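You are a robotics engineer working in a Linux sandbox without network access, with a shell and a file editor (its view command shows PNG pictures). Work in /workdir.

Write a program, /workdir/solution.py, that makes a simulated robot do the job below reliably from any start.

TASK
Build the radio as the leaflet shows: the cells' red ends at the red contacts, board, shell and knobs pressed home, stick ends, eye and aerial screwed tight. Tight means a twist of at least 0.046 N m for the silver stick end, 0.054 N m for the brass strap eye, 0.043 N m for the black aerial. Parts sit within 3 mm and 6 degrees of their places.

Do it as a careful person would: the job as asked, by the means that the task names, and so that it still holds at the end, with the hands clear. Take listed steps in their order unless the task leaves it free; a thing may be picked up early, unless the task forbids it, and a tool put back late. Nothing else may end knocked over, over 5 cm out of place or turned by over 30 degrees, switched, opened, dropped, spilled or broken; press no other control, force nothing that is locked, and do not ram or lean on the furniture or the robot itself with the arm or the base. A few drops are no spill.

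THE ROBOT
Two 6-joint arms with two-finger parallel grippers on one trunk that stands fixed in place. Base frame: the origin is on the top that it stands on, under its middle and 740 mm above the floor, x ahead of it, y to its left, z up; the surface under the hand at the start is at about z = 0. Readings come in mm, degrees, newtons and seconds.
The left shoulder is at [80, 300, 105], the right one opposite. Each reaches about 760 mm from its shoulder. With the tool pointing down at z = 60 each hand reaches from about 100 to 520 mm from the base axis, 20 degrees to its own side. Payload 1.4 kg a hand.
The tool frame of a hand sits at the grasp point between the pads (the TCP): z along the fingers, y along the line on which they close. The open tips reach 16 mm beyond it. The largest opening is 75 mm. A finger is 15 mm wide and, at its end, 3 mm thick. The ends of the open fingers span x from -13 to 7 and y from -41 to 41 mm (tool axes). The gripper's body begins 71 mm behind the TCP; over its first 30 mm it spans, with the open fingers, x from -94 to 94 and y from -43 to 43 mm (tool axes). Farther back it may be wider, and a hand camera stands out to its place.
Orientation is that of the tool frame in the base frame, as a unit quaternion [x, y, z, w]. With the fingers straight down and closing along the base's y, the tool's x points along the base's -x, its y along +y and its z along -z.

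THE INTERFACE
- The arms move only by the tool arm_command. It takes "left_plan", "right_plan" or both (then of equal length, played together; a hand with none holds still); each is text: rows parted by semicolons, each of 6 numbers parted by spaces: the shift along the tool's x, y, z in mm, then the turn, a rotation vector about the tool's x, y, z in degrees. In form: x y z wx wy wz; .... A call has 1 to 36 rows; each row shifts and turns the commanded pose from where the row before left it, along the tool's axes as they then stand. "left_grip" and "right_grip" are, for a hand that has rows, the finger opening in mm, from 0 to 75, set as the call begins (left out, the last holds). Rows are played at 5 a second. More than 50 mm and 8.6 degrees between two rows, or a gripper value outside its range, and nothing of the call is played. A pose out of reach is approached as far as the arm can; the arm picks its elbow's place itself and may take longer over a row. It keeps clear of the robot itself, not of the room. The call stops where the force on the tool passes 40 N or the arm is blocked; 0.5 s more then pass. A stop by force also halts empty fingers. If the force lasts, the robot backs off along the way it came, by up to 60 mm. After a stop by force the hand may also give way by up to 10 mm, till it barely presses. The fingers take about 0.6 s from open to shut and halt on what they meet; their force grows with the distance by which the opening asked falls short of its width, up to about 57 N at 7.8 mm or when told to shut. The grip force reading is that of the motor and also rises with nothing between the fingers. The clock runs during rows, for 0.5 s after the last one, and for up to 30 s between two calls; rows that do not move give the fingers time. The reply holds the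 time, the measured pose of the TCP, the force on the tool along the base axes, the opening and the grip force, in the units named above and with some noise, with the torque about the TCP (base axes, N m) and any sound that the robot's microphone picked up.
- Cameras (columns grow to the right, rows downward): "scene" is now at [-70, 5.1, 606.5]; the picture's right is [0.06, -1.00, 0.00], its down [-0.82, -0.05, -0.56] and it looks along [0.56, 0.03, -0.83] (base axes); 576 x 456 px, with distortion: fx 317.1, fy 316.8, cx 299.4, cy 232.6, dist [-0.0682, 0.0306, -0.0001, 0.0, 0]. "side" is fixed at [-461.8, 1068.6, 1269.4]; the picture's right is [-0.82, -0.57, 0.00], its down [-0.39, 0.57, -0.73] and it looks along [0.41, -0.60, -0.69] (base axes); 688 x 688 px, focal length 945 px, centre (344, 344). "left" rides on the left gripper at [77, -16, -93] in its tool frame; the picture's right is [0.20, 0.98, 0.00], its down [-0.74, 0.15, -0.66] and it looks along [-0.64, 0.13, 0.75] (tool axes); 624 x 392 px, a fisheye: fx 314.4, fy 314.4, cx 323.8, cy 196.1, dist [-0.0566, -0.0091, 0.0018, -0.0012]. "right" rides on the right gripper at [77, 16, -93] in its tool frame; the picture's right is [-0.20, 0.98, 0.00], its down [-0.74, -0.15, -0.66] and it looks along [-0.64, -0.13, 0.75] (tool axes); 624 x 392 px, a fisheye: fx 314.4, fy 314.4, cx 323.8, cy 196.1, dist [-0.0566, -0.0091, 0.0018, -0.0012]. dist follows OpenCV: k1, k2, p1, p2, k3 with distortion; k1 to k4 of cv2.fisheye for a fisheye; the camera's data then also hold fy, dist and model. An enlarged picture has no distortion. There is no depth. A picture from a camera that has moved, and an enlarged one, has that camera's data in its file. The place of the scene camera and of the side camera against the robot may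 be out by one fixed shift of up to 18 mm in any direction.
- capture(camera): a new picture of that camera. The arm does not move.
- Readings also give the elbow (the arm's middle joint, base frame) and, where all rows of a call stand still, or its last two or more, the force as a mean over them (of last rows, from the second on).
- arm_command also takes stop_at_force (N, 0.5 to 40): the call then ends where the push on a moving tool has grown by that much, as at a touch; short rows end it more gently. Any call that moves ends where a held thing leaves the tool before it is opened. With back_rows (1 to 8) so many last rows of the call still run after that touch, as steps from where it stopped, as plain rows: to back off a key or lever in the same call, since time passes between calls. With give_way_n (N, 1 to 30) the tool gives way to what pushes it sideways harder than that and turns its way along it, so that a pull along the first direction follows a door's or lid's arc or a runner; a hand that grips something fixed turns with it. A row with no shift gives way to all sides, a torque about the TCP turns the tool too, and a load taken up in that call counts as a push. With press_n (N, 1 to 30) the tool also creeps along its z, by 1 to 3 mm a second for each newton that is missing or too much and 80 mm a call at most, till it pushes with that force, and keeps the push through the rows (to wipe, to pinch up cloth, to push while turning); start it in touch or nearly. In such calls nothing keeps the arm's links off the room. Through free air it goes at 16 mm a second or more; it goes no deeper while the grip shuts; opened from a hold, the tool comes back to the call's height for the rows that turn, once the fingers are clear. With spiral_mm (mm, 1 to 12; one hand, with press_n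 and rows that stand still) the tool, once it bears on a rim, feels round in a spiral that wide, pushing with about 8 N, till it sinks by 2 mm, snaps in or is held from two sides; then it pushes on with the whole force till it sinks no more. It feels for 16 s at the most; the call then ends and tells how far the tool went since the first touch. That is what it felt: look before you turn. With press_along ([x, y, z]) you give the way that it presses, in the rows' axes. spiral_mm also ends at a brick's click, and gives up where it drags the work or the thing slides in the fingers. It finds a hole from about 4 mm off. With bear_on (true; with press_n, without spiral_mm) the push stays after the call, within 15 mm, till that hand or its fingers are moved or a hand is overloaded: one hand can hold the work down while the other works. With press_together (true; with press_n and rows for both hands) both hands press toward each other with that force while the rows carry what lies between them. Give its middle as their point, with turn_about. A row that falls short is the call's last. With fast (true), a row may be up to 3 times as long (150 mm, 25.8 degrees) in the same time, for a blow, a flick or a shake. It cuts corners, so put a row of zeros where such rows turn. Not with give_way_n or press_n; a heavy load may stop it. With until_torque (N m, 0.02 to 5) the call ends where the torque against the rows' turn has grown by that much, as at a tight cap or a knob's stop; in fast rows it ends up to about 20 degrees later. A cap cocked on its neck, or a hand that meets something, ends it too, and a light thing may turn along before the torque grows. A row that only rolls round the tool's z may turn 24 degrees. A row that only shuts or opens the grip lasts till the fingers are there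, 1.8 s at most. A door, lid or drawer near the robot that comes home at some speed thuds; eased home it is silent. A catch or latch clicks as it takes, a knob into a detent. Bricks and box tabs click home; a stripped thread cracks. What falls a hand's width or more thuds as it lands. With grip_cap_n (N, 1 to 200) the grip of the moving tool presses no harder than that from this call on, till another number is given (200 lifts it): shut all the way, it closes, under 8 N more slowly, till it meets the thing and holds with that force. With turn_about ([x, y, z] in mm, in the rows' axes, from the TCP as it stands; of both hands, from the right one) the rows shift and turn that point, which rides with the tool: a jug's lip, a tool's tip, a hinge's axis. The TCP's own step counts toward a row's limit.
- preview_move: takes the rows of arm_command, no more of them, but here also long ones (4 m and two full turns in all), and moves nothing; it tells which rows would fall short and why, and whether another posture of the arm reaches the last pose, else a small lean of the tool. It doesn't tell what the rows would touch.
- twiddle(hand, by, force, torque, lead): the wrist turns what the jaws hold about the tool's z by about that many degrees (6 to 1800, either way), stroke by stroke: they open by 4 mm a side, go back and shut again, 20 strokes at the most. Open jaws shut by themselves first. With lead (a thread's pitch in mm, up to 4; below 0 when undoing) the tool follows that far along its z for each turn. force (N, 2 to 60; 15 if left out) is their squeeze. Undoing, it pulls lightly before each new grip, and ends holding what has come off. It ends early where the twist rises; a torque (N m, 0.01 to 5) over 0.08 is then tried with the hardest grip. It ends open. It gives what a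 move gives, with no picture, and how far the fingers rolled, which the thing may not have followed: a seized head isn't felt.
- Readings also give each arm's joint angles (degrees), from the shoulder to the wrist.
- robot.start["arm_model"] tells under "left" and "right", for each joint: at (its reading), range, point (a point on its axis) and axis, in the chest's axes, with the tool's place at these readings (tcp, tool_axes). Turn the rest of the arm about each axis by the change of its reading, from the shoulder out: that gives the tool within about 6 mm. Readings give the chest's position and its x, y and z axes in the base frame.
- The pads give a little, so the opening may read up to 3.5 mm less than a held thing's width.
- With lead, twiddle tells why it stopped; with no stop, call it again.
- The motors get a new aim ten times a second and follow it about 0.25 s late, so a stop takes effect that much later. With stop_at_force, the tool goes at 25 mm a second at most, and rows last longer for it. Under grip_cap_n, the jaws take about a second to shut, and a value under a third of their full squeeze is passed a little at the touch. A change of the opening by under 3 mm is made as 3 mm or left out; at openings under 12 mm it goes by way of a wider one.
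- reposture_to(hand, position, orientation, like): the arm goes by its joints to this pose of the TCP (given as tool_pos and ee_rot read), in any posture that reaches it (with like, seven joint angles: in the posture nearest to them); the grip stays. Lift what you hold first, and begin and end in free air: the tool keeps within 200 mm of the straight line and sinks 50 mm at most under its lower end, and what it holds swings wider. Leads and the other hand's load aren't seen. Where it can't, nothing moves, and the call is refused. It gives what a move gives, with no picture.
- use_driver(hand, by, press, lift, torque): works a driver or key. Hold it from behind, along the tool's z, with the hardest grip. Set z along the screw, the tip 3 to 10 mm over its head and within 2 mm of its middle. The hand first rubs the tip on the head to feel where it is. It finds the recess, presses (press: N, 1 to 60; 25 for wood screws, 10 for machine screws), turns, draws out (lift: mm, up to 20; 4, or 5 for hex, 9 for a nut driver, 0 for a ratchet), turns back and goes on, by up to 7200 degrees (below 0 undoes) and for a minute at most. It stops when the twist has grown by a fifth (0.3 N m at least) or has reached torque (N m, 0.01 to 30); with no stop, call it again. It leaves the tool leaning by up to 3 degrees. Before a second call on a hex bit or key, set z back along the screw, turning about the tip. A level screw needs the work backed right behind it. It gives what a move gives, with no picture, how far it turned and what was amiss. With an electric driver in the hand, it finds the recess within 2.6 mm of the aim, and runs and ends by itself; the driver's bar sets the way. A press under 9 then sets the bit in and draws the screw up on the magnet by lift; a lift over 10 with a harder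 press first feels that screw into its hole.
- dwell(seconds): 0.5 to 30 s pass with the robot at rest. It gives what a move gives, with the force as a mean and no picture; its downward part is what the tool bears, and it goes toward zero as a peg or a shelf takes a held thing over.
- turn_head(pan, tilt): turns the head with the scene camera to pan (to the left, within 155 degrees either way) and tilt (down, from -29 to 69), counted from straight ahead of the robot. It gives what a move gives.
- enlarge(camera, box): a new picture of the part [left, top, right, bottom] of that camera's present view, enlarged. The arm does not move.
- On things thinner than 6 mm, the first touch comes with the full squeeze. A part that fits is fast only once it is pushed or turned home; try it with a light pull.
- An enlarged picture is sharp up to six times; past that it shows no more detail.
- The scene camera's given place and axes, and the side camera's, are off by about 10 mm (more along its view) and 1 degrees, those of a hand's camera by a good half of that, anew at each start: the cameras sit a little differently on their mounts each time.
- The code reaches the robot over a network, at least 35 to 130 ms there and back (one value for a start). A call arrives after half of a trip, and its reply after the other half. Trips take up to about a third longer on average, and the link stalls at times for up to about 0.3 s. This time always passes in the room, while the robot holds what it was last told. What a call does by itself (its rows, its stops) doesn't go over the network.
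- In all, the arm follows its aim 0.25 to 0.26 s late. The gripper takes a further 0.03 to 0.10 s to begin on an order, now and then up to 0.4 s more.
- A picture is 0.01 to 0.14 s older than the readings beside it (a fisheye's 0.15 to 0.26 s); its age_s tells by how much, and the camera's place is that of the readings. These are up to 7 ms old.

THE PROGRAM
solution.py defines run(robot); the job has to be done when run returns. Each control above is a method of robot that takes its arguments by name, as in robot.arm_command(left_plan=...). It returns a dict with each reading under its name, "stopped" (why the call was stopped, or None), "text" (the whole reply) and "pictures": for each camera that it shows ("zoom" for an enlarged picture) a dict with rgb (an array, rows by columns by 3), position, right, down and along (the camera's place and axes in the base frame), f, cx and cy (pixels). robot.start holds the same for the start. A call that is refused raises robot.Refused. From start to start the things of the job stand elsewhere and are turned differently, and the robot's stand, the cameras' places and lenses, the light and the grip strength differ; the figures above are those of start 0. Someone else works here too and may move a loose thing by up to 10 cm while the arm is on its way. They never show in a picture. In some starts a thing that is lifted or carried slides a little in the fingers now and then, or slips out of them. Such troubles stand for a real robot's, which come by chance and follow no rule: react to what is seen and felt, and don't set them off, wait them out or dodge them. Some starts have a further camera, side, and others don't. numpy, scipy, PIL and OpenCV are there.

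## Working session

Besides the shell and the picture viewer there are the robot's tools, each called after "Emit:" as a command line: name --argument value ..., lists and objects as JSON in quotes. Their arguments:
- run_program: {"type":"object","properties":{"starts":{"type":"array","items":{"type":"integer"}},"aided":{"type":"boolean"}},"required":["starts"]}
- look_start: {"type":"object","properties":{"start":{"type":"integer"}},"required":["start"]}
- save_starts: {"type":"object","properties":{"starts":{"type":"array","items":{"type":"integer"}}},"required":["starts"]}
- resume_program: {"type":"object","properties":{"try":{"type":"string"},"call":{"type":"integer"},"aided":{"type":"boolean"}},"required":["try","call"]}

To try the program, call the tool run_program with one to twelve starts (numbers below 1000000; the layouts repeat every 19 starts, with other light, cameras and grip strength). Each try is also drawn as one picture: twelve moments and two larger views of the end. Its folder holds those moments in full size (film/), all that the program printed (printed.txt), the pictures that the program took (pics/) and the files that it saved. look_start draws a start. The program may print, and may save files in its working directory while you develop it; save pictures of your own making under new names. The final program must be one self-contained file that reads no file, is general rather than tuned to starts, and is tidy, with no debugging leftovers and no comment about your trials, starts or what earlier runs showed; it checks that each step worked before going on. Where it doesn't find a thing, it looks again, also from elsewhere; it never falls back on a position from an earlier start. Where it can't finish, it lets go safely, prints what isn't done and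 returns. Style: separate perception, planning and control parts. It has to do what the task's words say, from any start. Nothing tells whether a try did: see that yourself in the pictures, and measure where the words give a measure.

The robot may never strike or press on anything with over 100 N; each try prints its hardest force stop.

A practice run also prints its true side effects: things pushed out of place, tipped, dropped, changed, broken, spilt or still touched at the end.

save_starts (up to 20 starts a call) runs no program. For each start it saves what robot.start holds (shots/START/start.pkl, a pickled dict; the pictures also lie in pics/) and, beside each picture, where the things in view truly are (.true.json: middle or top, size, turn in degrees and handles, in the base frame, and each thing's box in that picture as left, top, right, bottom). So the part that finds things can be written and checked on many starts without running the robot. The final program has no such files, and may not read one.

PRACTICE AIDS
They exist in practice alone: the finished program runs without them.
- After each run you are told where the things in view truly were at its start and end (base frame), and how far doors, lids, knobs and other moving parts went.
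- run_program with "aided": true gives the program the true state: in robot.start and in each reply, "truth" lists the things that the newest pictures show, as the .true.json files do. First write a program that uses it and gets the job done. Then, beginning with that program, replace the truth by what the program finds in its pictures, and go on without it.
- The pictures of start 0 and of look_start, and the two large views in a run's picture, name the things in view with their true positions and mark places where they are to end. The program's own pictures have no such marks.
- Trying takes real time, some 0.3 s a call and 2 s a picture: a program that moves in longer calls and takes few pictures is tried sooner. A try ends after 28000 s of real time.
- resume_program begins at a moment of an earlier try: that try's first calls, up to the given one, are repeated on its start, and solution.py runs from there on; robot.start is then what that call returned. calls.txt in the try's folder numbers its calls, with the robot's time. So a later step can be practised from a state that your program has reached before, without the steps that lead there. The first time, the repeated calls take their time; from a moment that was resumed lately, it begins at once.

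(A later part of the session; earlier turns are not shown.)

```bash
cd /workdir && wc -l src/*.py && cat src/a_geometry.py src/b_shape.py src/c_parts.py
```

```text
   120 src/a_geometry.py
   166 src/b_shape.py
   252 src/c_parts.py
    77 src/d_camera.py
   119 src/e_fit.py
   335 src/f_find.py
   174 src/g_map.py
   111 src/h_arms.py
    86 src/i_calibration.py
   445 src/k_plan.py
   213 src/m_rig.py
   547 src/n_skills.py
    76 src/o_job.py
  2721 total
"""Builds the kit radio with two arms.

Parts of this file:
  geometry    poses and rotations
  shapes      what the kit's parts and the fingers look like
  perception  cameras, fitting shapes to pictures, finding parts
  arms        kinematics and the correction of the readings by sight
  planning    grasps, views, free places and paths
  control     moves and the skills made of them
  job         the leaflet's steps

Lengths are in mm, angles in degrees, forces in N. Poses are 4 x 4 matrices.
"""
import collections
import contextlib
import functools
import itertools
from dataclasses import dataclass, replace

import cv2
import numpy as np
from scipy.spatial import ConvexHull
from scipy.spatial.transform import Rotation


class Setback(Exception):
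    """A step went otherwise than planned."""


# ======================================================================
# Geometry
# ======================================================================

X, Y, Z = np.eye(3)
DOWN = np.diag([-1.0, 1.0, -1.0])  # fingers straight down, hand camera toward the robot
UPWARD = np.outer(np.eye(4)[2], np.eye(4)[3])  # added to poses, it lifts them by a millimetre


def rot_x(angle):
    c, s = np.cos(np.radians(angle)), np.sin(np.radians(angle))
    return np.array([[1, 0, 0], [0, c, -s], [0, s, c]])


def rot_y(angle):
    c, s = np.cos(np.radians(angle)), np.sin(np.radians(angle))
    return np.array([[c, 0, s], [0, 1, 0], [-s, 0, c]])


def rot_z(angle):
    c, s = np.cos(np.radians(angle)), np.sin(np.radians(angle))
    return np.array([[c, -s, 0], [s, c, 0], [0, 0, 1]])


def turn(vector):
    """Rotation matrix of a rotation vector."""
    return cv2.Rodrigues(np.radians(np.asarray(vector, float)))[0]


def turn_vector(R):
    return Rotation.from_matrix(R).as_rotvec(degrees=True)


def pose(position=(0, 0, 0), R=None):
    T = np.eye(4)
    T[:3, 3] = position
    if R is not None:
        T[:3, :3] = R
    return T


def inverse(T):
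    return pose(-T[:3, :3].T @ T[:3, 3], T[:3, :3].T)


def apply(T, points):
    return np.asarray(points, float) @ T[:3, :3].T + T[:3, 3]


def shifted(T, shift):
    return pose(T[:3, 3] + shift, T[:3, :3])


def step_between(A, B):
    """Shift and turn, along A's own axes, that lead from pose A to pose B."""
    D = inverse(A) @ B
    return np.r_[D[:3, 3], turn_vector(D[:3, :3])]


def stepped(T, step):
    return T @ pose(step[:3], turn(step[3:]))


def drawn_back(T, distance):
    """A pose of the tool, moved back along its fingers."""
    return shifted(T, -distance * T[:3, 2])


def norm(vectors):
    return np.linalg.norm(vectors, axis=-1)


def unit(vectors):
    vectors = np.asarray(vectors, float)
    return vectors / (norm(vectors)[..., None] + 1e-12)


def angle_between(a, b):
    return np.degrees(np.arccos(np.clip(unit(a) @ unit(b), -1, 1)))


def turn_onto(a, b):
    """Smallest rotation that takes direction a to direction b."""
    axis = np.cross(a, b)
    if norm(axis) < 1e-9:
        axis = np.cross(a, X if abs(unit(a)[0]) < 0.9 else Y)
    return turn(unit(axis) * angle_between(a, b))


def heading(vector):
    return np.degrees(np.arctan2(vector[1], vector[0]))


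# ======================================================================
# Shapes
# ======================================================================

def circle(count, start=0, end=360):
    """Level unit vectors, evenly spread between two headings."""
    a = np.radians(start + (end - start) * (np.arange(count) + 0.5) / count)
    return np.c_[np.cos(a), np.sin(a), 0 * a]


class Shape:
    """A rigid thing as a camera sees it: edges, painted spots, and convex solids that hide them."""

    SKIN = 0.25  # solids hide only what lies deeper than this behind their surface

    def __init__(self, spacing=1.0):
        self.spacing = spacing
        self.edges = np.zeros((0, 6))    # point, tangent
        self.rounds = np.zeros((0, 8))   # slices of round bodies: centre, axis, radius, taper
        self.spots = np.zeros((0, 6))    # point, normal
        self.paints = np.zeros(0, str)   # the colour of each spot
        self.solids = []                 # corner points of each convex solid
        self._planes = None

    def _fractions(self, length):
        count = max(1, round(length / self.spacing))
        return (np.arange(count)[:, None] + 0.5) / count

    def line(self, a, b):
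        a, b = np.array(a, float), np.array(b, float)
        points = a + self._fractions(norm(b - a)) * (b - a)
        self.edges = np.vstack([self.edges, np.c_[points, 0 * points + unit(b - a)]])
        return self

    def arc(self, centre, radius, start=0, end=360):
        radial = circle(max(round((end - start) / 36), round(np.radians(end - start) * radius / self.spacing)), start, end)
        self.edges = np.vstack([self.edges, np.c_[centre + radius * radial, np.cross(Z, radial)]])
        return self

    def rectangle(self, centre, size, radius=0):
        """A level outline, with round corners if a radius is given."""
        half = np.r_[size, 0] / 2
        for k, signs in enumerate([(1, 1, 0), (-1, 1, 0), (-1, -1, 0), (1, -1, 0)]):
            inner = centre + (half - radius) * signs
            following = centre + (half - radius) * [-signs[1], signs[0], 0]
            out = rot_z(90 * k) @ Y * radius
            self.line(inner + out, following + out)
            if radius:
                self.arc(inner, radius, 90 * k, 90 * k + 90)
        return self

    def paint(self, colour, points, normal=Z):
        if colour:
            points = np.atleast_2d(points).astype(float)
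            self.spots = np.vstack([self.spots, np.c_[points, 0 * points + normal]])
            self.paints = np.r_[self.paints, [colour] * len(points)]
        return self

    def solid(self, corners):
        self.solids.append(np.array(corners, float))
        self._planes = None
        return self

    def block(self, xy, size, low, high):
        """An upright box that hides what lies behind it, without edges of its own."""
        return self.solid([(xy[0] + i * size[0] / 2, xy[1] + j * size[1] / 2, z)
                           for i in (-1, 1) for j in (-1, 1) for z in (low, high)])

    def box(self, xy, size, low, high, colour=None, top=True):
        """An upright box; its top stays unpainted if top is false."""
        self.rectangle(np.r_[xy, low], size).rectangle(np.r_[xy, high], size)
        for signs in itertools.product((-0.5, 0.5), repeat=2):
            self.line(np.r_[xy + np.multiply(size, signs), low], np.r_[xy + np.multiply(size, signs), high])
        centre, half = np.r_[xy, (low + high) / 2], np.r_[size, high - low] / 2
        for k, side in itertools.product(range(3), (-1, 1)):
            if top or (k, side) != (2, 1):
                face = np.roll([(side, u, v) for u in (-0.75, 0, 0.75) for v in (-0.75, 0, 0.75)], k, axis=1)
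                self.paint(colour, centre + half * face, side * np.eye(3)[k])
        return self.block(xy, size, low, high)

    def lathe(self, xy, profile, rims=(), colour=None):
        """An upright round body from (height, radius) pairs; rims lists the pairs that show as edges."""
        for (z0, r0), (z1, r1) in zip(profile, profile[1:]):
            if z1 <= z0:
                continue
            taper = (r1 - r0) / (z1 - z0)
            for along in self._fractions(np.hypot(z1 - z0, r1 - r0))[:, 0]:
                self.rounds = np.vstack([self.rounds, np.r_[xy, z0 + along * (z1 - z0), Z, r0 + along * (r1 - r0), taper]])
            self.solid(np.vstack([np.r_[xy, z] + r * circle(16) for z, r in ((z0, r0), (z1, r1))]))
            rings = min(6, round((z1 - z0) / 6)) if min(r0, r1) > 3 else 0
            for along in (np.arange(rings) + 0.5) / max(rings, 1):
                ring = np.r_[xy, z0 + along * (z1 - z0)] + (r0 + along * (r1 - r0)) * circle(10)
                self.paint(colour, ring, unit(circle(10) - taper * Z))
        for k in rims:
            self.arc(np.r_[xy, profile[k][0]], profile[k][1])
        return self

    def hoop(self, centre, radius, wire, colour):
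        """A level ring of round wire."""
        radial = circle(round(2 * np.pi * radius / self.spacing))
        slices = np.c_[centre + radius * radial, np.cross(Z, radial), np.tile((wire, 0), (len(radial), 1))]
        self.rounds = np.vstack([self.rounds, slices])
        for a, b in zip(circle(12), np.roll(circle(12), 1, axis=0)):
            self.solid([centre + (radius + u) * d + v * Z for d in (a, b) for u, v, _ in wire * circle(6)])
        for side in (-1, 1):
            self.paint(colour, centre + radius * circle(8) + side * wire * Z, side * Z)
        return self

    def add(self, other, T=np.eye(4)):
        def moved(rows):
            return np.c_[apply(T, rows[:, :3]), rows[:, 3:6] @ T[:3, :3].T, rows[:, 6:]]
        self.edges = np.vstack([self.edges, moved(other.edges)])
        self.rounds = np.vstack([self.rounds, moved(other.rounds)])
        self.spots = np.vstack([self.spots, moved(other.spots)])
        self.paints = np.r_[self.paints, other.paints]
        for corners in other.solids:
            self.solid(apply(T, corners))
        return self

    def corners(self):
        return np.vstack(self.solids)

    def planes(self):
        """The faces of all solids as rows (normal, offset), and the row at which each solid begins."""
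        if self._planes is None:
            faces = [hull_faces(corners.round(4).tobytes()) for corners in self.solids]
            self._planes = np.vstack(faces).astype(np.float32), np.cumsum([0] + [len(f) for f in faces[:-1]])
        return self._planes

    def edges_from(self, eye):
        """Edge points and tangents, with the outlines that the round bodies have from this eye."""
        centres, axes, radii, tapers = np.split(self.rounds, [3, 6, 7], axis=1)
        height = ((eye - centres) * axes).sum(axis=1, keepdims=True)
        across = eye - centres - height * axes
        cosine = (radii + tapers * height) / (norm(across)[:, None] + 1e-9)
        sideways = np.sqrt(np.clip(1 - cosine ** 2, 0, 1)) * np.cross(axes, unit(across))
        rows = [self.edges]
        for out in (cosine * unit(across) + sideways, cosine * unit(across) - sideways):
            rows.append(np.c_[centres + radii * out, unit(axes + tapers * out)][np.abs(cosine[:, 0]) < 1])
        return np.split(np.vstack(rows), 2, axis=1)

    def hides(self, points, eye, skin=SKIN):
        """For each point: does a solid lie between it and the eye?"""
        if not self.solids or not len(points):
            return np.zeros(len(points), bool)
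        planes, starts = self.planes()
        at_point = planes[:, :3] @ points.T.astype(np.float32) + planes[:, 3:] + np.float32(skin)
        at_eye = planes[:, :3] @ eye[:, None].astype(np.float32) + planes[:, 3:] + np.float32(skin)
        change = at_point - at_eye
        crossing = at_point / np.where(np.abs(change) < 1e-6, np.float32(1e-6), change)
        enters = change > -1e-6
        first = np.maximum.reduceat(np.where(enters, crossing, 0), starts)
        last = np.minimum.reduceat(np.where(enters, 1, crossing), starts)
        return (np.maximum(first, 0) < np.minimum(last, 1)).any(axis=0)

    def distance(self, points):
        """A lower bound of each point's distance from the solids, below zero inside them."""
        planes, starts = self.planes()
        return np.maximum.reduceat(planes[:, :3] @ points.T.astype(np.float32) + planes[:, 3:], starts).min(axis=0)


@functools.lru_cache(maxsize=4096)
def hull_faces(corner_bytes):
    return np.unique(ConvexHull(np.frombuffer(corner_bytes).reshape(-1, 3)).equations.round(4), axis=0)


# ======================================================================
# Shapes: the kit and the hand
#
# The radio's frame lies on the mat under the middle of the back shell,
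# x to the right and y away from the robot. A part's frame lies in the
# middle of its underside, z up as it is built in.
# ======================================================================

O = (0, 0)
MAT_TOP = 8.0
MAT_CENTRE, MAT_SIZE = (0, 40), (840, 300)
THREAD_LENGTH, THREAD_TURN = 2.6, 1080.0


def jig_shape():
    """The fixed marks of the mat: lettering, the strips round the back shell, pegs, corners and cradles."""
    jig = Shape(3.0).block((4, 150), (72, 12), -1, 0)
    for side in (-1, 1):
        jig.box((side * 93.9, 0), (6, 60), 0, 4.8).box((0, side * 81.8), (70, 6), 0, 4.8)
    for peg in [(-135, 45), (150, 140), (310, 65), (360, 65)]:
        jig.block(peg, (3.5, 3.5), 0, 7)
    for corner in itertools.product((-0.5, 0.5), repeat=2):
        jig.block(MAT_CENTRE + np.multiply(corner, np.subtract(MAT_SIZE, 6)), (6, 6), -MAT_TOP, 0)
    for cradle in itertools.product((126, 174), (-74, -56, -24, -6)):
        jig.block(cradle, (6, 4), 0, 4)
    return jig


def leaflet_shape(width):
    """The sheet with its panels, leaning back from the middle of its foot; its stand as a stair of blocks."""
    sheet, stand = Shape(3.0).rectangle([0, 148.5, 0], (420, 297)), Shape(3.0)
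    for y in (8, 94, 181, 267):
        sheet.line((-202, y, 0), (202, y, 0))
    for x, low in [(-202, 8), (-121, 8), (-40, 94), (40, 8), (121, 94), (202, 8)]:
        sheet.line((x, low, 0), (x, 267, 0))
    for k in range(12):
        stand.block((0, 85 + 6.5 * k), (width, 176 - 13 * k), 0, 12 + 21.5 * (k + 1))
    return Shape(3.0).add(sheet, pose(11 * Z, rot_x(59))), stand


def stand_shape():
    """What the robot itself has standing on the table, in the base frame."""
    stand = Shape().lathe(O, [(0, 52), (48, 52)]).solid(np.vstack([48 * Z + 38 * circle(8), (-70, 0, 400) + 25 * circle(8)]))
    for side in (-1, 1):
        stand.block((60, side * 300), (72, 202), 0, 8).lathe((60, side * 300), [(0, 45), (95, 45)])
    return stand


def back_shape():
    back = Shape(1.5).block(O, (175, 151), 0, 4)
    back.paint('shell', [(x, y, 4) for x in (-65, -45, 45, 65) for y in (-36, -8, 16)])
    back.rectangle([0, 0, 12], (180, 156), 7.3).rectangle([0, 0, 12], (173.9, 149.9), 4.3)
    back.rectangle([0, 0, 0], (180, 156), 7.3)

    def pocket(xy, size):
        inner, wall = np.add(size, 0.87), 2.3
        for height, outline in [(4, inner), (10.8, inner), (4, inner + 2 * wall), (12, inner + 2 * wall)]:
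            back.rectangle(np.r_[xy, height], outline)
        for k in range(4):
            a, b = inner / 2 if k % 2 == 0 else inner[::-1] / 2
            section = [(0, 0), (0, 10.8), (wall - 0.3, 12), (wall, 12), (wall, 0)]
            corners = np.array([(a + out, end * (b + wall), z) for out, z in section for end in (-1, 1)])
            back.solid(corners @ rot_z(90 * k).T + np.r_[xy, 0])

    for side in (-1, 1):
        back.block((side * 88.5, 0), (3, 146), 0, 12).block((0, side * 76.5), (170, 3), 0, 12)
        for y in (38, -30):
            back.block((-side * 85.5, side * y), (2.4, 16), 0, 18)
        back.block((side * 27, 73.5), (12, 2.4), 0, 18)
        pocket((side * 54, 4), (42, 42))
        pocket((side * 73, 56), (16, 20))
        back.lathe((side * 44, 55), [(4, 6.95), (30, 6.95), (30, 4), (38.3, 4), (38.3, 3), (45.8, 3), (47, 2.27)],
                   (0, 1, 3, 6))
        back.lathe((side * 17, 25), [(9, 1.6), (14, 1.6), (15, 0.9)], (2,))
        back.box((side * 42, -60), (48, 8), 4, 5.5)
        for end in (-1, 1):
            back.box((side * 42 + end * 34.33, -60), (2.1, 9.8), 4, 17.8)
            for y in (-70.75, -49.25):
                back.box((side * 42 + end * 22, y), (5.8, 2.3), 4, 15.3)
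    pocket((0, 55), (44, 26))
    pocket((0, -33), (54, 20))
    back.block((0, -73.5), (9, 2.4), 0, 18).box((0, 14), (39.9, 29.9), 4, 8.9)
    return back.lathe((0, -11), [(4, 4), (36, 4), (36, 2.5), (43.5, 2.5), (45, 1.5)], (1, 4))


def board_shape():
    board = Shape().rectangle([0, 0, 3], (42, 32), 2.2).rectangle([0, 0, 0], (42, 32), 2.2).block(O, (41.4, 31.4), 0, 3)
    board.box((0, -2.5), (23.8, 16.8), 3, 14, 'silver').rectangle([0, 11, 4], (22.3, 4.1))
    board.paint('black', [(x, 11, 4) for x in (-9, -5.5, -2, 2, 5.5, 9)])
    for side in (-1, 1):
        board.arc([side * 17, 11, 3], 1.95)
        for y in (-12, -8, -4, 0):
            board.rectangle([side * 17, y, 3], (4.2, 2.2)).paint('brass', (side * 17, y, 3))
        board.paint('green', [(side * x, y, 3) for x, y in [(17, 5), (14, 6), (13, 14), (4, 14.5), (4, -14), (10, -14)]])
    return board.paint('green', [(x, y, 0) for x in (-12, 0, 12) for y in (-10, 0, 10)], -Z)


def cell_shape():
    cell = Shape(1.2).lathe(O, [(-32.5, 8.4), (-31.9, 9.05), (22, 9.05)], (0, 2), 'yellow')
    cell.lathe(O, [(22, 9.05), (30.9, 9.05), (31.5, 8.4)], (2,), 'red')
    return cell.lathe(O, [(31.5, 3.2), (32.5, 3.2)], (1,))


def module_shape():
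    module = Shape().box(O, (43.7, 25.7), 0.15, 24.9, 'purple')
    return module.lathe(O, [(24.9, 4.25), (34.9, 4.25), (34.9, 3), (41.5, 3), (43, 2)], (0, 1, 4))


def display_shape():
    display = Shape().box(O, (53.7, 19.7), 0.15, 27.6, 'black', top=False).rectangle([0, 0, 28.3], (44.1, 15.1))
    for x, y, length, width in [(-11.9, 0, 15.1, 9.1), (9.3, 3, 20.4, 3.2), (5.8, -2.9, 13.3, 3.2)]:
        display.rectangle([x, y, 28.3], (length, width))
    display.paint('black', [(x, y, 28.3) for x in (-17, -12, -7) for y in (-2.5, 0, 2.5)])
    return display.paint('screen', [(x, y, 28.3) for x in (14.5, 17, 19.5) for y in (-5, -2.5, 0)])


def gimbal_shape(colour):
    gimbal = Shape().box(O, (41.7, 41.7), 0.15, 25, colour)
    gimbal.lathe(O, [(25, 14), (29, 12.8), (32.3, 10.3), (35, 6.8), (36.2, 3.5)], (0,), 'black')
    return gimbal.lathe(O, [(36.2, 3.5), (37.4, 3.5), (37.4, 2.05), (45.4, 2.05), (47, 1.05)], (1, 4))


def switch_shape():
    switch = Shape().box(O, (15.7, 19.7), 0.15, 25.1, 'orange')
    return switch.lathe(O, [(25.1, 3.4), (33, 3.4), (33, 1.6), (45.6, 2.35), (48.1, 1.55)], (0, 1, 4))


def front_shape():
    front = Shape(1.5).rectangle([0, 0, 25], (180, 156), 7.4).rectangle([0, 0, 0], (180, 156), 7.4)
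    front.rectangle([0, -33, 25], (45.8, 15.8)).arc([0, 55, 25], 5.8).arc([0, -11, 25], 5.1)
    front.paint('black', [(x, -33, 25) for x in (-15, -5, 5, 15)])
    for side in (-1, 1):
        front.arc([side * 54, 4, 25], 15.95).arc([side * 54, 4, 25], 20.8)
        front.arc([side * 73, 56, 25], 4.8).arc([side * 44, 55, 25], 5.3)
        front.paint('black', [side * 54, 4, 25] + 18.4 * circle(4))
        front.paint('white', [(side * x, y, 25) for x in (28, 80) for y in (-68, -45, -18, 32, 70)])
    rounded = [(i * 82.6, j * 70.6, z) + 7.4 * out for i in (-1, 1) for j in (-1, 1) for z in (0, 25) for out in circle(16)]
    return front.solid(rounded)


def eye_shape():
    eye = Shape(0.8).lathe(O, [(0, 8), (9.9, 8), (11.1, 6.75)], (0, 1, 2), 'brass').arc([0, 0, 0], 2.8)
    return eye.add(Shape(0.8).hoop(np.zeros(3), 6.5, 1.45, 'brass'), pose((0, 0, 17), rot_x(90)))


def knob_shape():
    knob = Shape(0.8).lathe(O, [(0, 8.5), (14.8, 8.55), (16, 7.3)], (0, 1, 2), 'black').arc([0, 0, 0], 3.3)
    return knob.paint('black', 4 * circle(4) + 16 * Z).paint('black', 6 * circle(4), -Z)


def stick_end_shape():
    end = Shape(0.7).lathe(O, [(0, 6.03), (18.7, 6.05), (20, 4.8)], (0, 1, 2), 'silver')
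    return end.arc([0, 0, 0], 2.3).paint('silver', 2.5 * circle(6) + 20 * Z).paint('silver', 4.2 * circle(6), -Z)


def aerial_shape():
    aerial = Shape(1.2).lathe(O, [(0, 7), (11.2, 7)], (0, 1), 'brass')
    return aerial.lathe(O, [(11.2, 6.2), (38.5, 6), (75.7, 4.2), (79, 2.8)], (3,), 'black')


@functools.lru_cache(maxsize=64)
def finger_shape(opening):
    """Both fingers in the tool's frame, as far as the hand's camera sees them."""
    fingers = Shape(1.5)
    for side in (-1, 1):
        def at(x, y, z):
            return x - 0.6, side * (y + opening / 2 + 0.08), z - 1.3
        front = [at(6.5, 0, 16), at(6.75, 0, 0), at(7.3, 2.3, -40)]
        outer = [at(6.5, 2.77, 16), at(6.9, 7.4, -11.3), at(7.3, 18.9, -40)]
        back = [at(-5.4, 0, 16), at(-27.4, 0.6, -10), at(-44.4, 1.7, -30)]
        for chain in (front, outer, back, [outer[0], front[0], back[0]]):
            for a, b in zip(chain, chain[1:]):
                fingers.line(a, b)
        fingers.solid(front[:2] + outer[:2] + back[:2] + [at(-5.4, 1, 16)])
        fingers.solid(front[1:] + outer[1:] + back[1:] + [at(7.5, 30, -62), at(7.5, 3, -62), at(-80, 3, -62)])
    return fingers


@dataclass(frozen=True)
class Hold:
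    """Two opposite faces of a part by which the fingers can take it."""
    centre: tuple   # the point between them, in the part's frame
    closing: tuple  # the direction across them; None for any direction across a round part
    width: float
    depth: float    # how far past the centre the fingertips go, coming from above


@dataclass(eq=False)
class Kind:
    name: str
    shape: Shape
    colour: str       # the colour by which it is found
    symmetry: int     # it looks the same this many times in a turn about its z; 0 if it is round
    rests: list       # the directions of its own frame that can point up when it lies on the table
    holds: list
    seats: list       # its poses in the radio's frame
    fastening: str    # 'set', 'press' or 'screw'
    entry: float      # height above its seat at which it first can touch its guides
    torque: float = 0.0
    spare: float = 0.0  # it is let go this far above its seat, where the fingers have no room to go on
    crown: tuple = None  # where the fingertips can press it home

    def __post_init__(self):
        self.corners = self.shape.corners()
        self.middle = (self.corners.min(axis=0) + self.corners.max(axis=0)) / 2
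        self.radius = norm(self.corners - self.middle).max()
        self.spins = 0 if self.holds[0].closing is None else self.symmetry  # its symmetry to the fingers
        self.depth_error = 0.6 + 22 / self.radius  # of the distance that its size in a picture tells
        self.stop = THREAD_LENGTH if self.fastening == 'screw' else self.spare  # it slides down to this height


def seats(*places, R=None):
    return [pose(place, R) for place in places]


def box_holds(size, height, depth):
    return [Hold((0, 0, height), tuple(axis), width, depth) for axis, width in zip((X, Y), size)]


JIG, BACK, STAND = jig_shape(), back_shape(), stand_shape()
MAT = Shape(3.0).rectangle(np.r_[MAT_CENTRE, 0], MAT_SIZE).block(MAT_CENTRE, MAT_SIZE, -MAT_TOP, 0).add(JIG)
WALLS = Shape().block((710, 0), (200, 2000), 0, 2000)
LEAFLET, LEAFLET_STAND = leaflet_shape(430)
LEAFLET_PLACE = pose((0, 222, -MAT_TOP))  # it stands no nearer than this
BOARD = Kind('main board', board_shape(), 'silver', 1, [Z, -Z], [Hold((0, -2.5, 9), tuple(X), 24, 4.5)],
             seats((0, 14, 9)), 'press', 6, crown=(0, -2.5, 14))
CELL = Kind('cell', cell_shape(), 'yellow', 0, [X, Z, -Z], [Hold((0, 0, 0), None, 18, 4)],
            seats((-41.8, -60, 14.5), (42.2, -60, 14.5), R=rot_y(90)), 'set', 13, spare=3.5)
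MODULE = Kind('radio module', module_shape(), 'purple', 2, [Z, X, Y], box_holds((44, 26), 17, 5),
              seats((0, 55, 4)), 'set', 8)
DISPLAY = Kind('display', display_shape(), 'black', 1, [Z, Y, -Y, -Z, X, -X], box_holds((54, 20), 18, 5),
               seats((0, -33, 4)), 'set', 8)
RED_GIMBAL = Kind('red gimbal', gimbal_shape('red'), 'red', 4, [Z, X], box_holds((42, 42), 17, 5),
                  seats((-54, 4, 4)), 'set', 8)
BLUE_GIMBAL = Kind('blue gimbal', gimbal_shape('blue'), 'blue', 4, [Z, X], box_holds((42, 42), 17, 5),
                   seats((54, 4, 4)), 'set', 8)
SWITCH = Kind('switch', switch_shape(), 'orange', 2, [Z, X, Y], box_holds((16, 20), 17, 5),
              seats((-73, 56, 4), (73, 56, 4)), 'set', 8)
FRONT = Kind('front shell', front_shape(), 'white', 1, [Z], [Hold((0, -59.25, 21), tuple(Y), 37.5, 3)],
             seats((0, 0, 12)), 'press', 18, spare=4, crown=(0, 15, 25))
EYE = Kind('strap eye', eye_shape(), 'brass', 2, [Z, Y, X, X + Y, X - Y], [Hold((0, 0, 6), None, 16, 3.5)],
           seats((0, -11, 37)), 'screw', 8, 0.054)
KNOB = Kind('knob', knob_shape(), 'black', 0, [Z, X, -Z], [Hold((0, 0, 8), None, 17, 4)],
            seats((-44, 55, 38.3), (44, 55, 38.3)), 'press', 8.7, crown=(0, 0, 16))
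STICK_END = Kind('stick end', stick_end_shape(), 'silver', 0, [Z, X, -Z], [Hold((0, 0, 12), None, 12, 6)],
                 seats((-54, 4, 43.3), (54, 4, 43.3)), 'screw', 7.7, 0.046)
AERIAL = Kind('aerial', aerial_shape(), 'black', 0, [Z, X], [Hold((0, 0, 7), None, 14, 4)],
              seats((0, 55, 38.9)), 'screw', 8.1, 0.043)
SEARCH_ORDER = [FRONT, RED_GIMBAL, BLUE_GIMBAL, MODULE, CELL, SWITCH, DISPLAY, AERIAL, KNOB, EYE, BOARD, STICK_END]
LEAFLET_ORDER = [BOARD, CELL, MODULE, DISPLAY, RED_GIMBAL, BLUE_GIMBAL, SWITCH, FRONT, EYE, KNOB, STICK_END, AERIAL]
```

```bash
cd /workdir && cat src/d_camera.py src/e_fit.py
```

```text
# ======================================================================
# Perception: cameras
# ======================================================================

class Lens:
    """Projects points of a camera's frame into its plain, distorted picture."""

    def __init__(self, data):
        self.focal = np.array([data['f'], data.get('fy', data['f'])])
        self.centre = np.array([data['cx'], data['cy']])
        self.size = np.array(data['rgb'].shape[1::-1])
        self.fisheye = data.get('model') == 'fisheye'
        self.dist = np.r_[data.get('dist', []), np.zeros(5)]

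    def pixels(self, points):
        points = np.atleast_2d(points)
        k = self.dist
        radius = norm(points[:, :2]) + 1e-9
        if self.fisheye:
            t = np.arctan2(radius, points[:, 2])
            bent = t * (1 + k[0] * t ** 2 + k[1] * t ** 4 + k[2] * t ** 6 + k[3] * t ** 8)
        else:
            t = radius / np.maximum(points[:, 2], 1e-6)
            bent = t * (1 + k[0] * t ** 2 + k[1] * t ** 4 + k[4] * t ** 6)
        return self.centre + self.focal * points[:, :2] * (bent / radius)[:, None]


def camera_pose(data):
    axes = np.array([data['right'], data['down'], data['along']], float).T
    u, _, v = np.linalg.svd(axes)
    return pose(data['position'], u @ v)


class Picture:
    """An enlarged, undistorted picture, with the camera's pose T as well as it is known."""

    def __init__(self, data, T=None, hiders=()):
        self.rgb = np.asarray(data['rgb'])
        self.f = data['f']
        self.centre = np.array([data['cx'], data['cy']], float)
        self.size = np.array(self.rgb.shape[1::-1])
        self.T = camera_pose(data) if T is None else T
        self.hiders = list(hiders)  # the parts of the robot that are in view
        self.tones = cv2.GaussianBlur(np.log(self.rgb.astype(np.float32) + 12), (0, 0), 0.8)

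    @property
    def eye(self):
        return self.T[:3, 3]

    def project(self, points):
        local = apply(inverse(self.T), points)
        return self.centre + self.f * local[..., :2] / np.maximum(local[..., 2:], 1e-6)

    def rays(self, pixels):
        flat = (np.asarray(pixels, float) - self.centre) / self.f
        return np.concatenate([flat, np.ones_like(flat[..., :1])], axis=-1) @ self.T[:3, :3].T

    def at_height(self, pixels, height):
        rays = self.rays(pixels)
        return self.eye + rays * (height - self.eye[2]) / np.minimum(rays[..., 2:], -1e-3)

    def scale(self, point):
        """Pixels to the mm at this point."""
        return self.f / apply(inverse(self.T), point)[..., 2]

    def contains(self, pixels, margin=0):
        return ((pixels >= margin) & (pixels <= self.size - 1 - margin)).all(axis=-1)

    def sample(self, layer, pixels):
        pixels = np.asarray(pixels, np.float32)
        if not pixels.size:
            return np.zeros(pixels.shape[:-1] + layer.shape[2:])
        grid = pixels.reshape(len(pixels), -1, 2)
        values = cv2.remap(layer, grid, None, cv2.INTER_LINEAR, borderMode=cv2.BORDER_REPLICATE)
        return values.reshape(pixels.shape[:-1] + layer.shape[2:])


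# ======================================================================
# Perception: fitting a shape to the edges in pictures
# ======================================================================

EDGE_CONTRAST = 0.035  # change of log colour per pixel at which an edge counts half


@dataclass
class Fit:
    T: np.ndarray            # the shape's pose
    support: float           # share of the visible edge points that lie on an edge of the picture
    length: float            # mm of edge that were in view
    information: np.ndarray  # inverse covariance of a step along the shape's own axes


def hidden(points, eye, hiders):
    """For each point: does one of the hiders, given as (shape, pose, skin), stand in front of it?"""
    behind = np.zeros(len(points), bool)
    for shape, T, skin in hiders:
        back = inverse(T)
        behind |= shape.hides(apply(back, points), apply(back, eye), skin)
    return behind


class Outline:
    """The edge points of a shape that one picture can show."""

    def __init__(self, picture, shape, T, hiders=(), limit=900):
        eye = apply(inverse(T), picture.eye)
        points, tangents = shape.edges_from(eye)
        world = apply(T, points)
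        keep = np.flatnonzero(picture.contains(picture.project(world), 4) & (picture.scale(world) > 0)
                              & (norm(np.cross(tangents, unit(points - eye))) > 0.25))
        stride = len(keep) // (2 * limit) + 1
        keep = keep[::stride]
        keep = keep[~shape.hides(points[keep], eye)]
        keep = keep[~hidden(world[keep], picture.eye, hiders)]
        self.picture, self.chosen, self.points, self.tangents = picture, keep, points[keep], tangents[keep]
        self.spacing = shape.spacing * stride
        self.pixels = picture.project(world[keep])
        self.scale = picture.scale(world[keep])
        along = unit(picture.project(apply(T, self.points + 0.1 * self.tangents)) - self.pixels)
        self.normals = np.c_[-along[:, 1], along[:, 0]]
        self.found = self.strength = None

    def search(self, reach, count=4):
        """Notes the strongest edges within reach (mm) across each point, as offsets in pixels."""
        scale = np.median(self.scale)
        pitch = max(1.0, reach * scale / 16)
        half = int(np.ceil(reach * scale / pitch)) + 4
        offsets = pitch * np.arange(-half, half + 1)
        along = self.normals @ [[0, -1], [1, 0]]
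        sideways = np.linspace(-1, 1, 5) * max(1.5, 0.5 * scale * min(self.spacing, 2.0))
        grid = (self.pixels[:, None, None] + offsets[:, None] * self.normals[:, None, None]
                + sideways[:, None, None] * along[:, None, None])
        profile = self.picture.sample(self.picture.tones, grid).mean(axis=1)
        slope = norm(profile[:, 3:-1] - profile[:, 1:-3] + 0.5 * (profile[:, 4:] - profile[:, :-4])) / 4
        left, middle, right = slope[:, :-2], slope[:, 1:-1], slope[:, 2:]
        peaks = np.where((middle >= left) & (middle > right), middle, 0)
        best = np.argsort(-peaks, axis=1)[:, :count]
        left, middle, right, peaks = (np.take_along_axis(a, best, 1) for a in (left, middle, right, peaks))
        between = np.clip(0.5 * (left - right) / np.minimum(left - 2 * middle + right, -1e-9), -0.5, 0.5)
        self.found = offsets[best + 3] + pitch * between
        self.strength = peaks ** 2 / (peaks ** 2 + EDGE_CONTRAST ** 2)
        return self

    def misses(self, T):
        """How far (mm) each noted edge lies from its point at pose T, and how a step of T moves the point."""
        to_camera = inverse(self.picture.T) @ T
        local = apply(to_camera, self.points)
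        pixels = self.picture.centre + self.picture.f * local[:, :2] / local[:, 2:]
        moved = ((pixels - self.pixels) * self.normals).sum(axis=1)
        pull = np.c_[self.normals, -(self.normals * local[:, :2]).sum(axis=1) / local[:, 2]] @ to_camera[:3, :3]
        return (self.found - moved[:, None]) / self.scale[:, None], np.c_[pull, np.radians(np.cross(self.points, pull))]

    def blur(self, spread):
        """The spread (mm) to allow, which is never finer than the pixels."""
        return np.hypot(spread, 0.8 / self.scale)

    def votes(self, misses, spread):
        return self.strength * np.exp(-0.5 * (misses / self.blur(spread)[:, None]) ** 2)


def belief(T, shift, tilt, spin=None, axes=np.eye(3)):
    """Information matrix for steps of T, from tolerances along and about the given world axes."""
    shift, turns = np.broadcast_to(shift, 3), np.broadcast_to(tilt, 3).astype(float)
    if spin is not None:
        turns[2] = spin
    local = np.kron(np.eye(2), axes.T @ T[:3, :3])
    return local.T @ np.diag(1.0 / np.r_[shift, turns] ** 2) @ local


def fit_shape(pictures, shape, T, prior, hiders=None, reaches=(4.0, 2.0, 1.0), expected=None):
    """Moves the shape from pose T until its edges lie on those of the pictures.

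    The prior (an information matrix) holds it near the expected pose, or else near T.
    hiders gives for each picture the (shape, pose, skin) of what may stand in front.
    """
    expected = T if expected is None else expected
    hiders = hiders or [()] * len(pictures)
    information, outlines = np.zeros((6, 6)), []
    for reach in reaches:
        outlines = [Outline(p, shape, T, h) for p, h in zip(pictures, hiders)]
        outlines = [o.search(reach) for o in outlines if len(o.points) > 5]
        for spread in reach * np.array([0.5, 0.35, 0.25, 0.17, 0.12, 0.12]):
            information, gradient = np.zeros((6, 6)), -prior @ step_between(expected, T)
            for outline in outlines:
                misses, slopes = outline.misses(T)
                votes = outline.votes(misses, spread)
                votes /= votes.sum(axis=1, keepdims=True) + 0.25
                votes *= (outline.spacing / 5.0 / outline.blur(max(spread / 2, 0.12)) ** 2)[:, None]
                information += (slopes.T * votes.sum(axis=1)) @ slopes
                gradient += slopes.T @ (votes * misses).sum(axis=1)
            T = stepped(T, np.linalg.solve(information + prior, gradient))
    length = sum(o.spacing * len(o.points) for o in outlines)
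    agreeing = sum(o.spacing * o.votes(o.misses(T)[0], 0.25).max(axis=1).sum() for o in outlines)
    return Fit(T, agreeing / max(length, 1.0), length, information)
```

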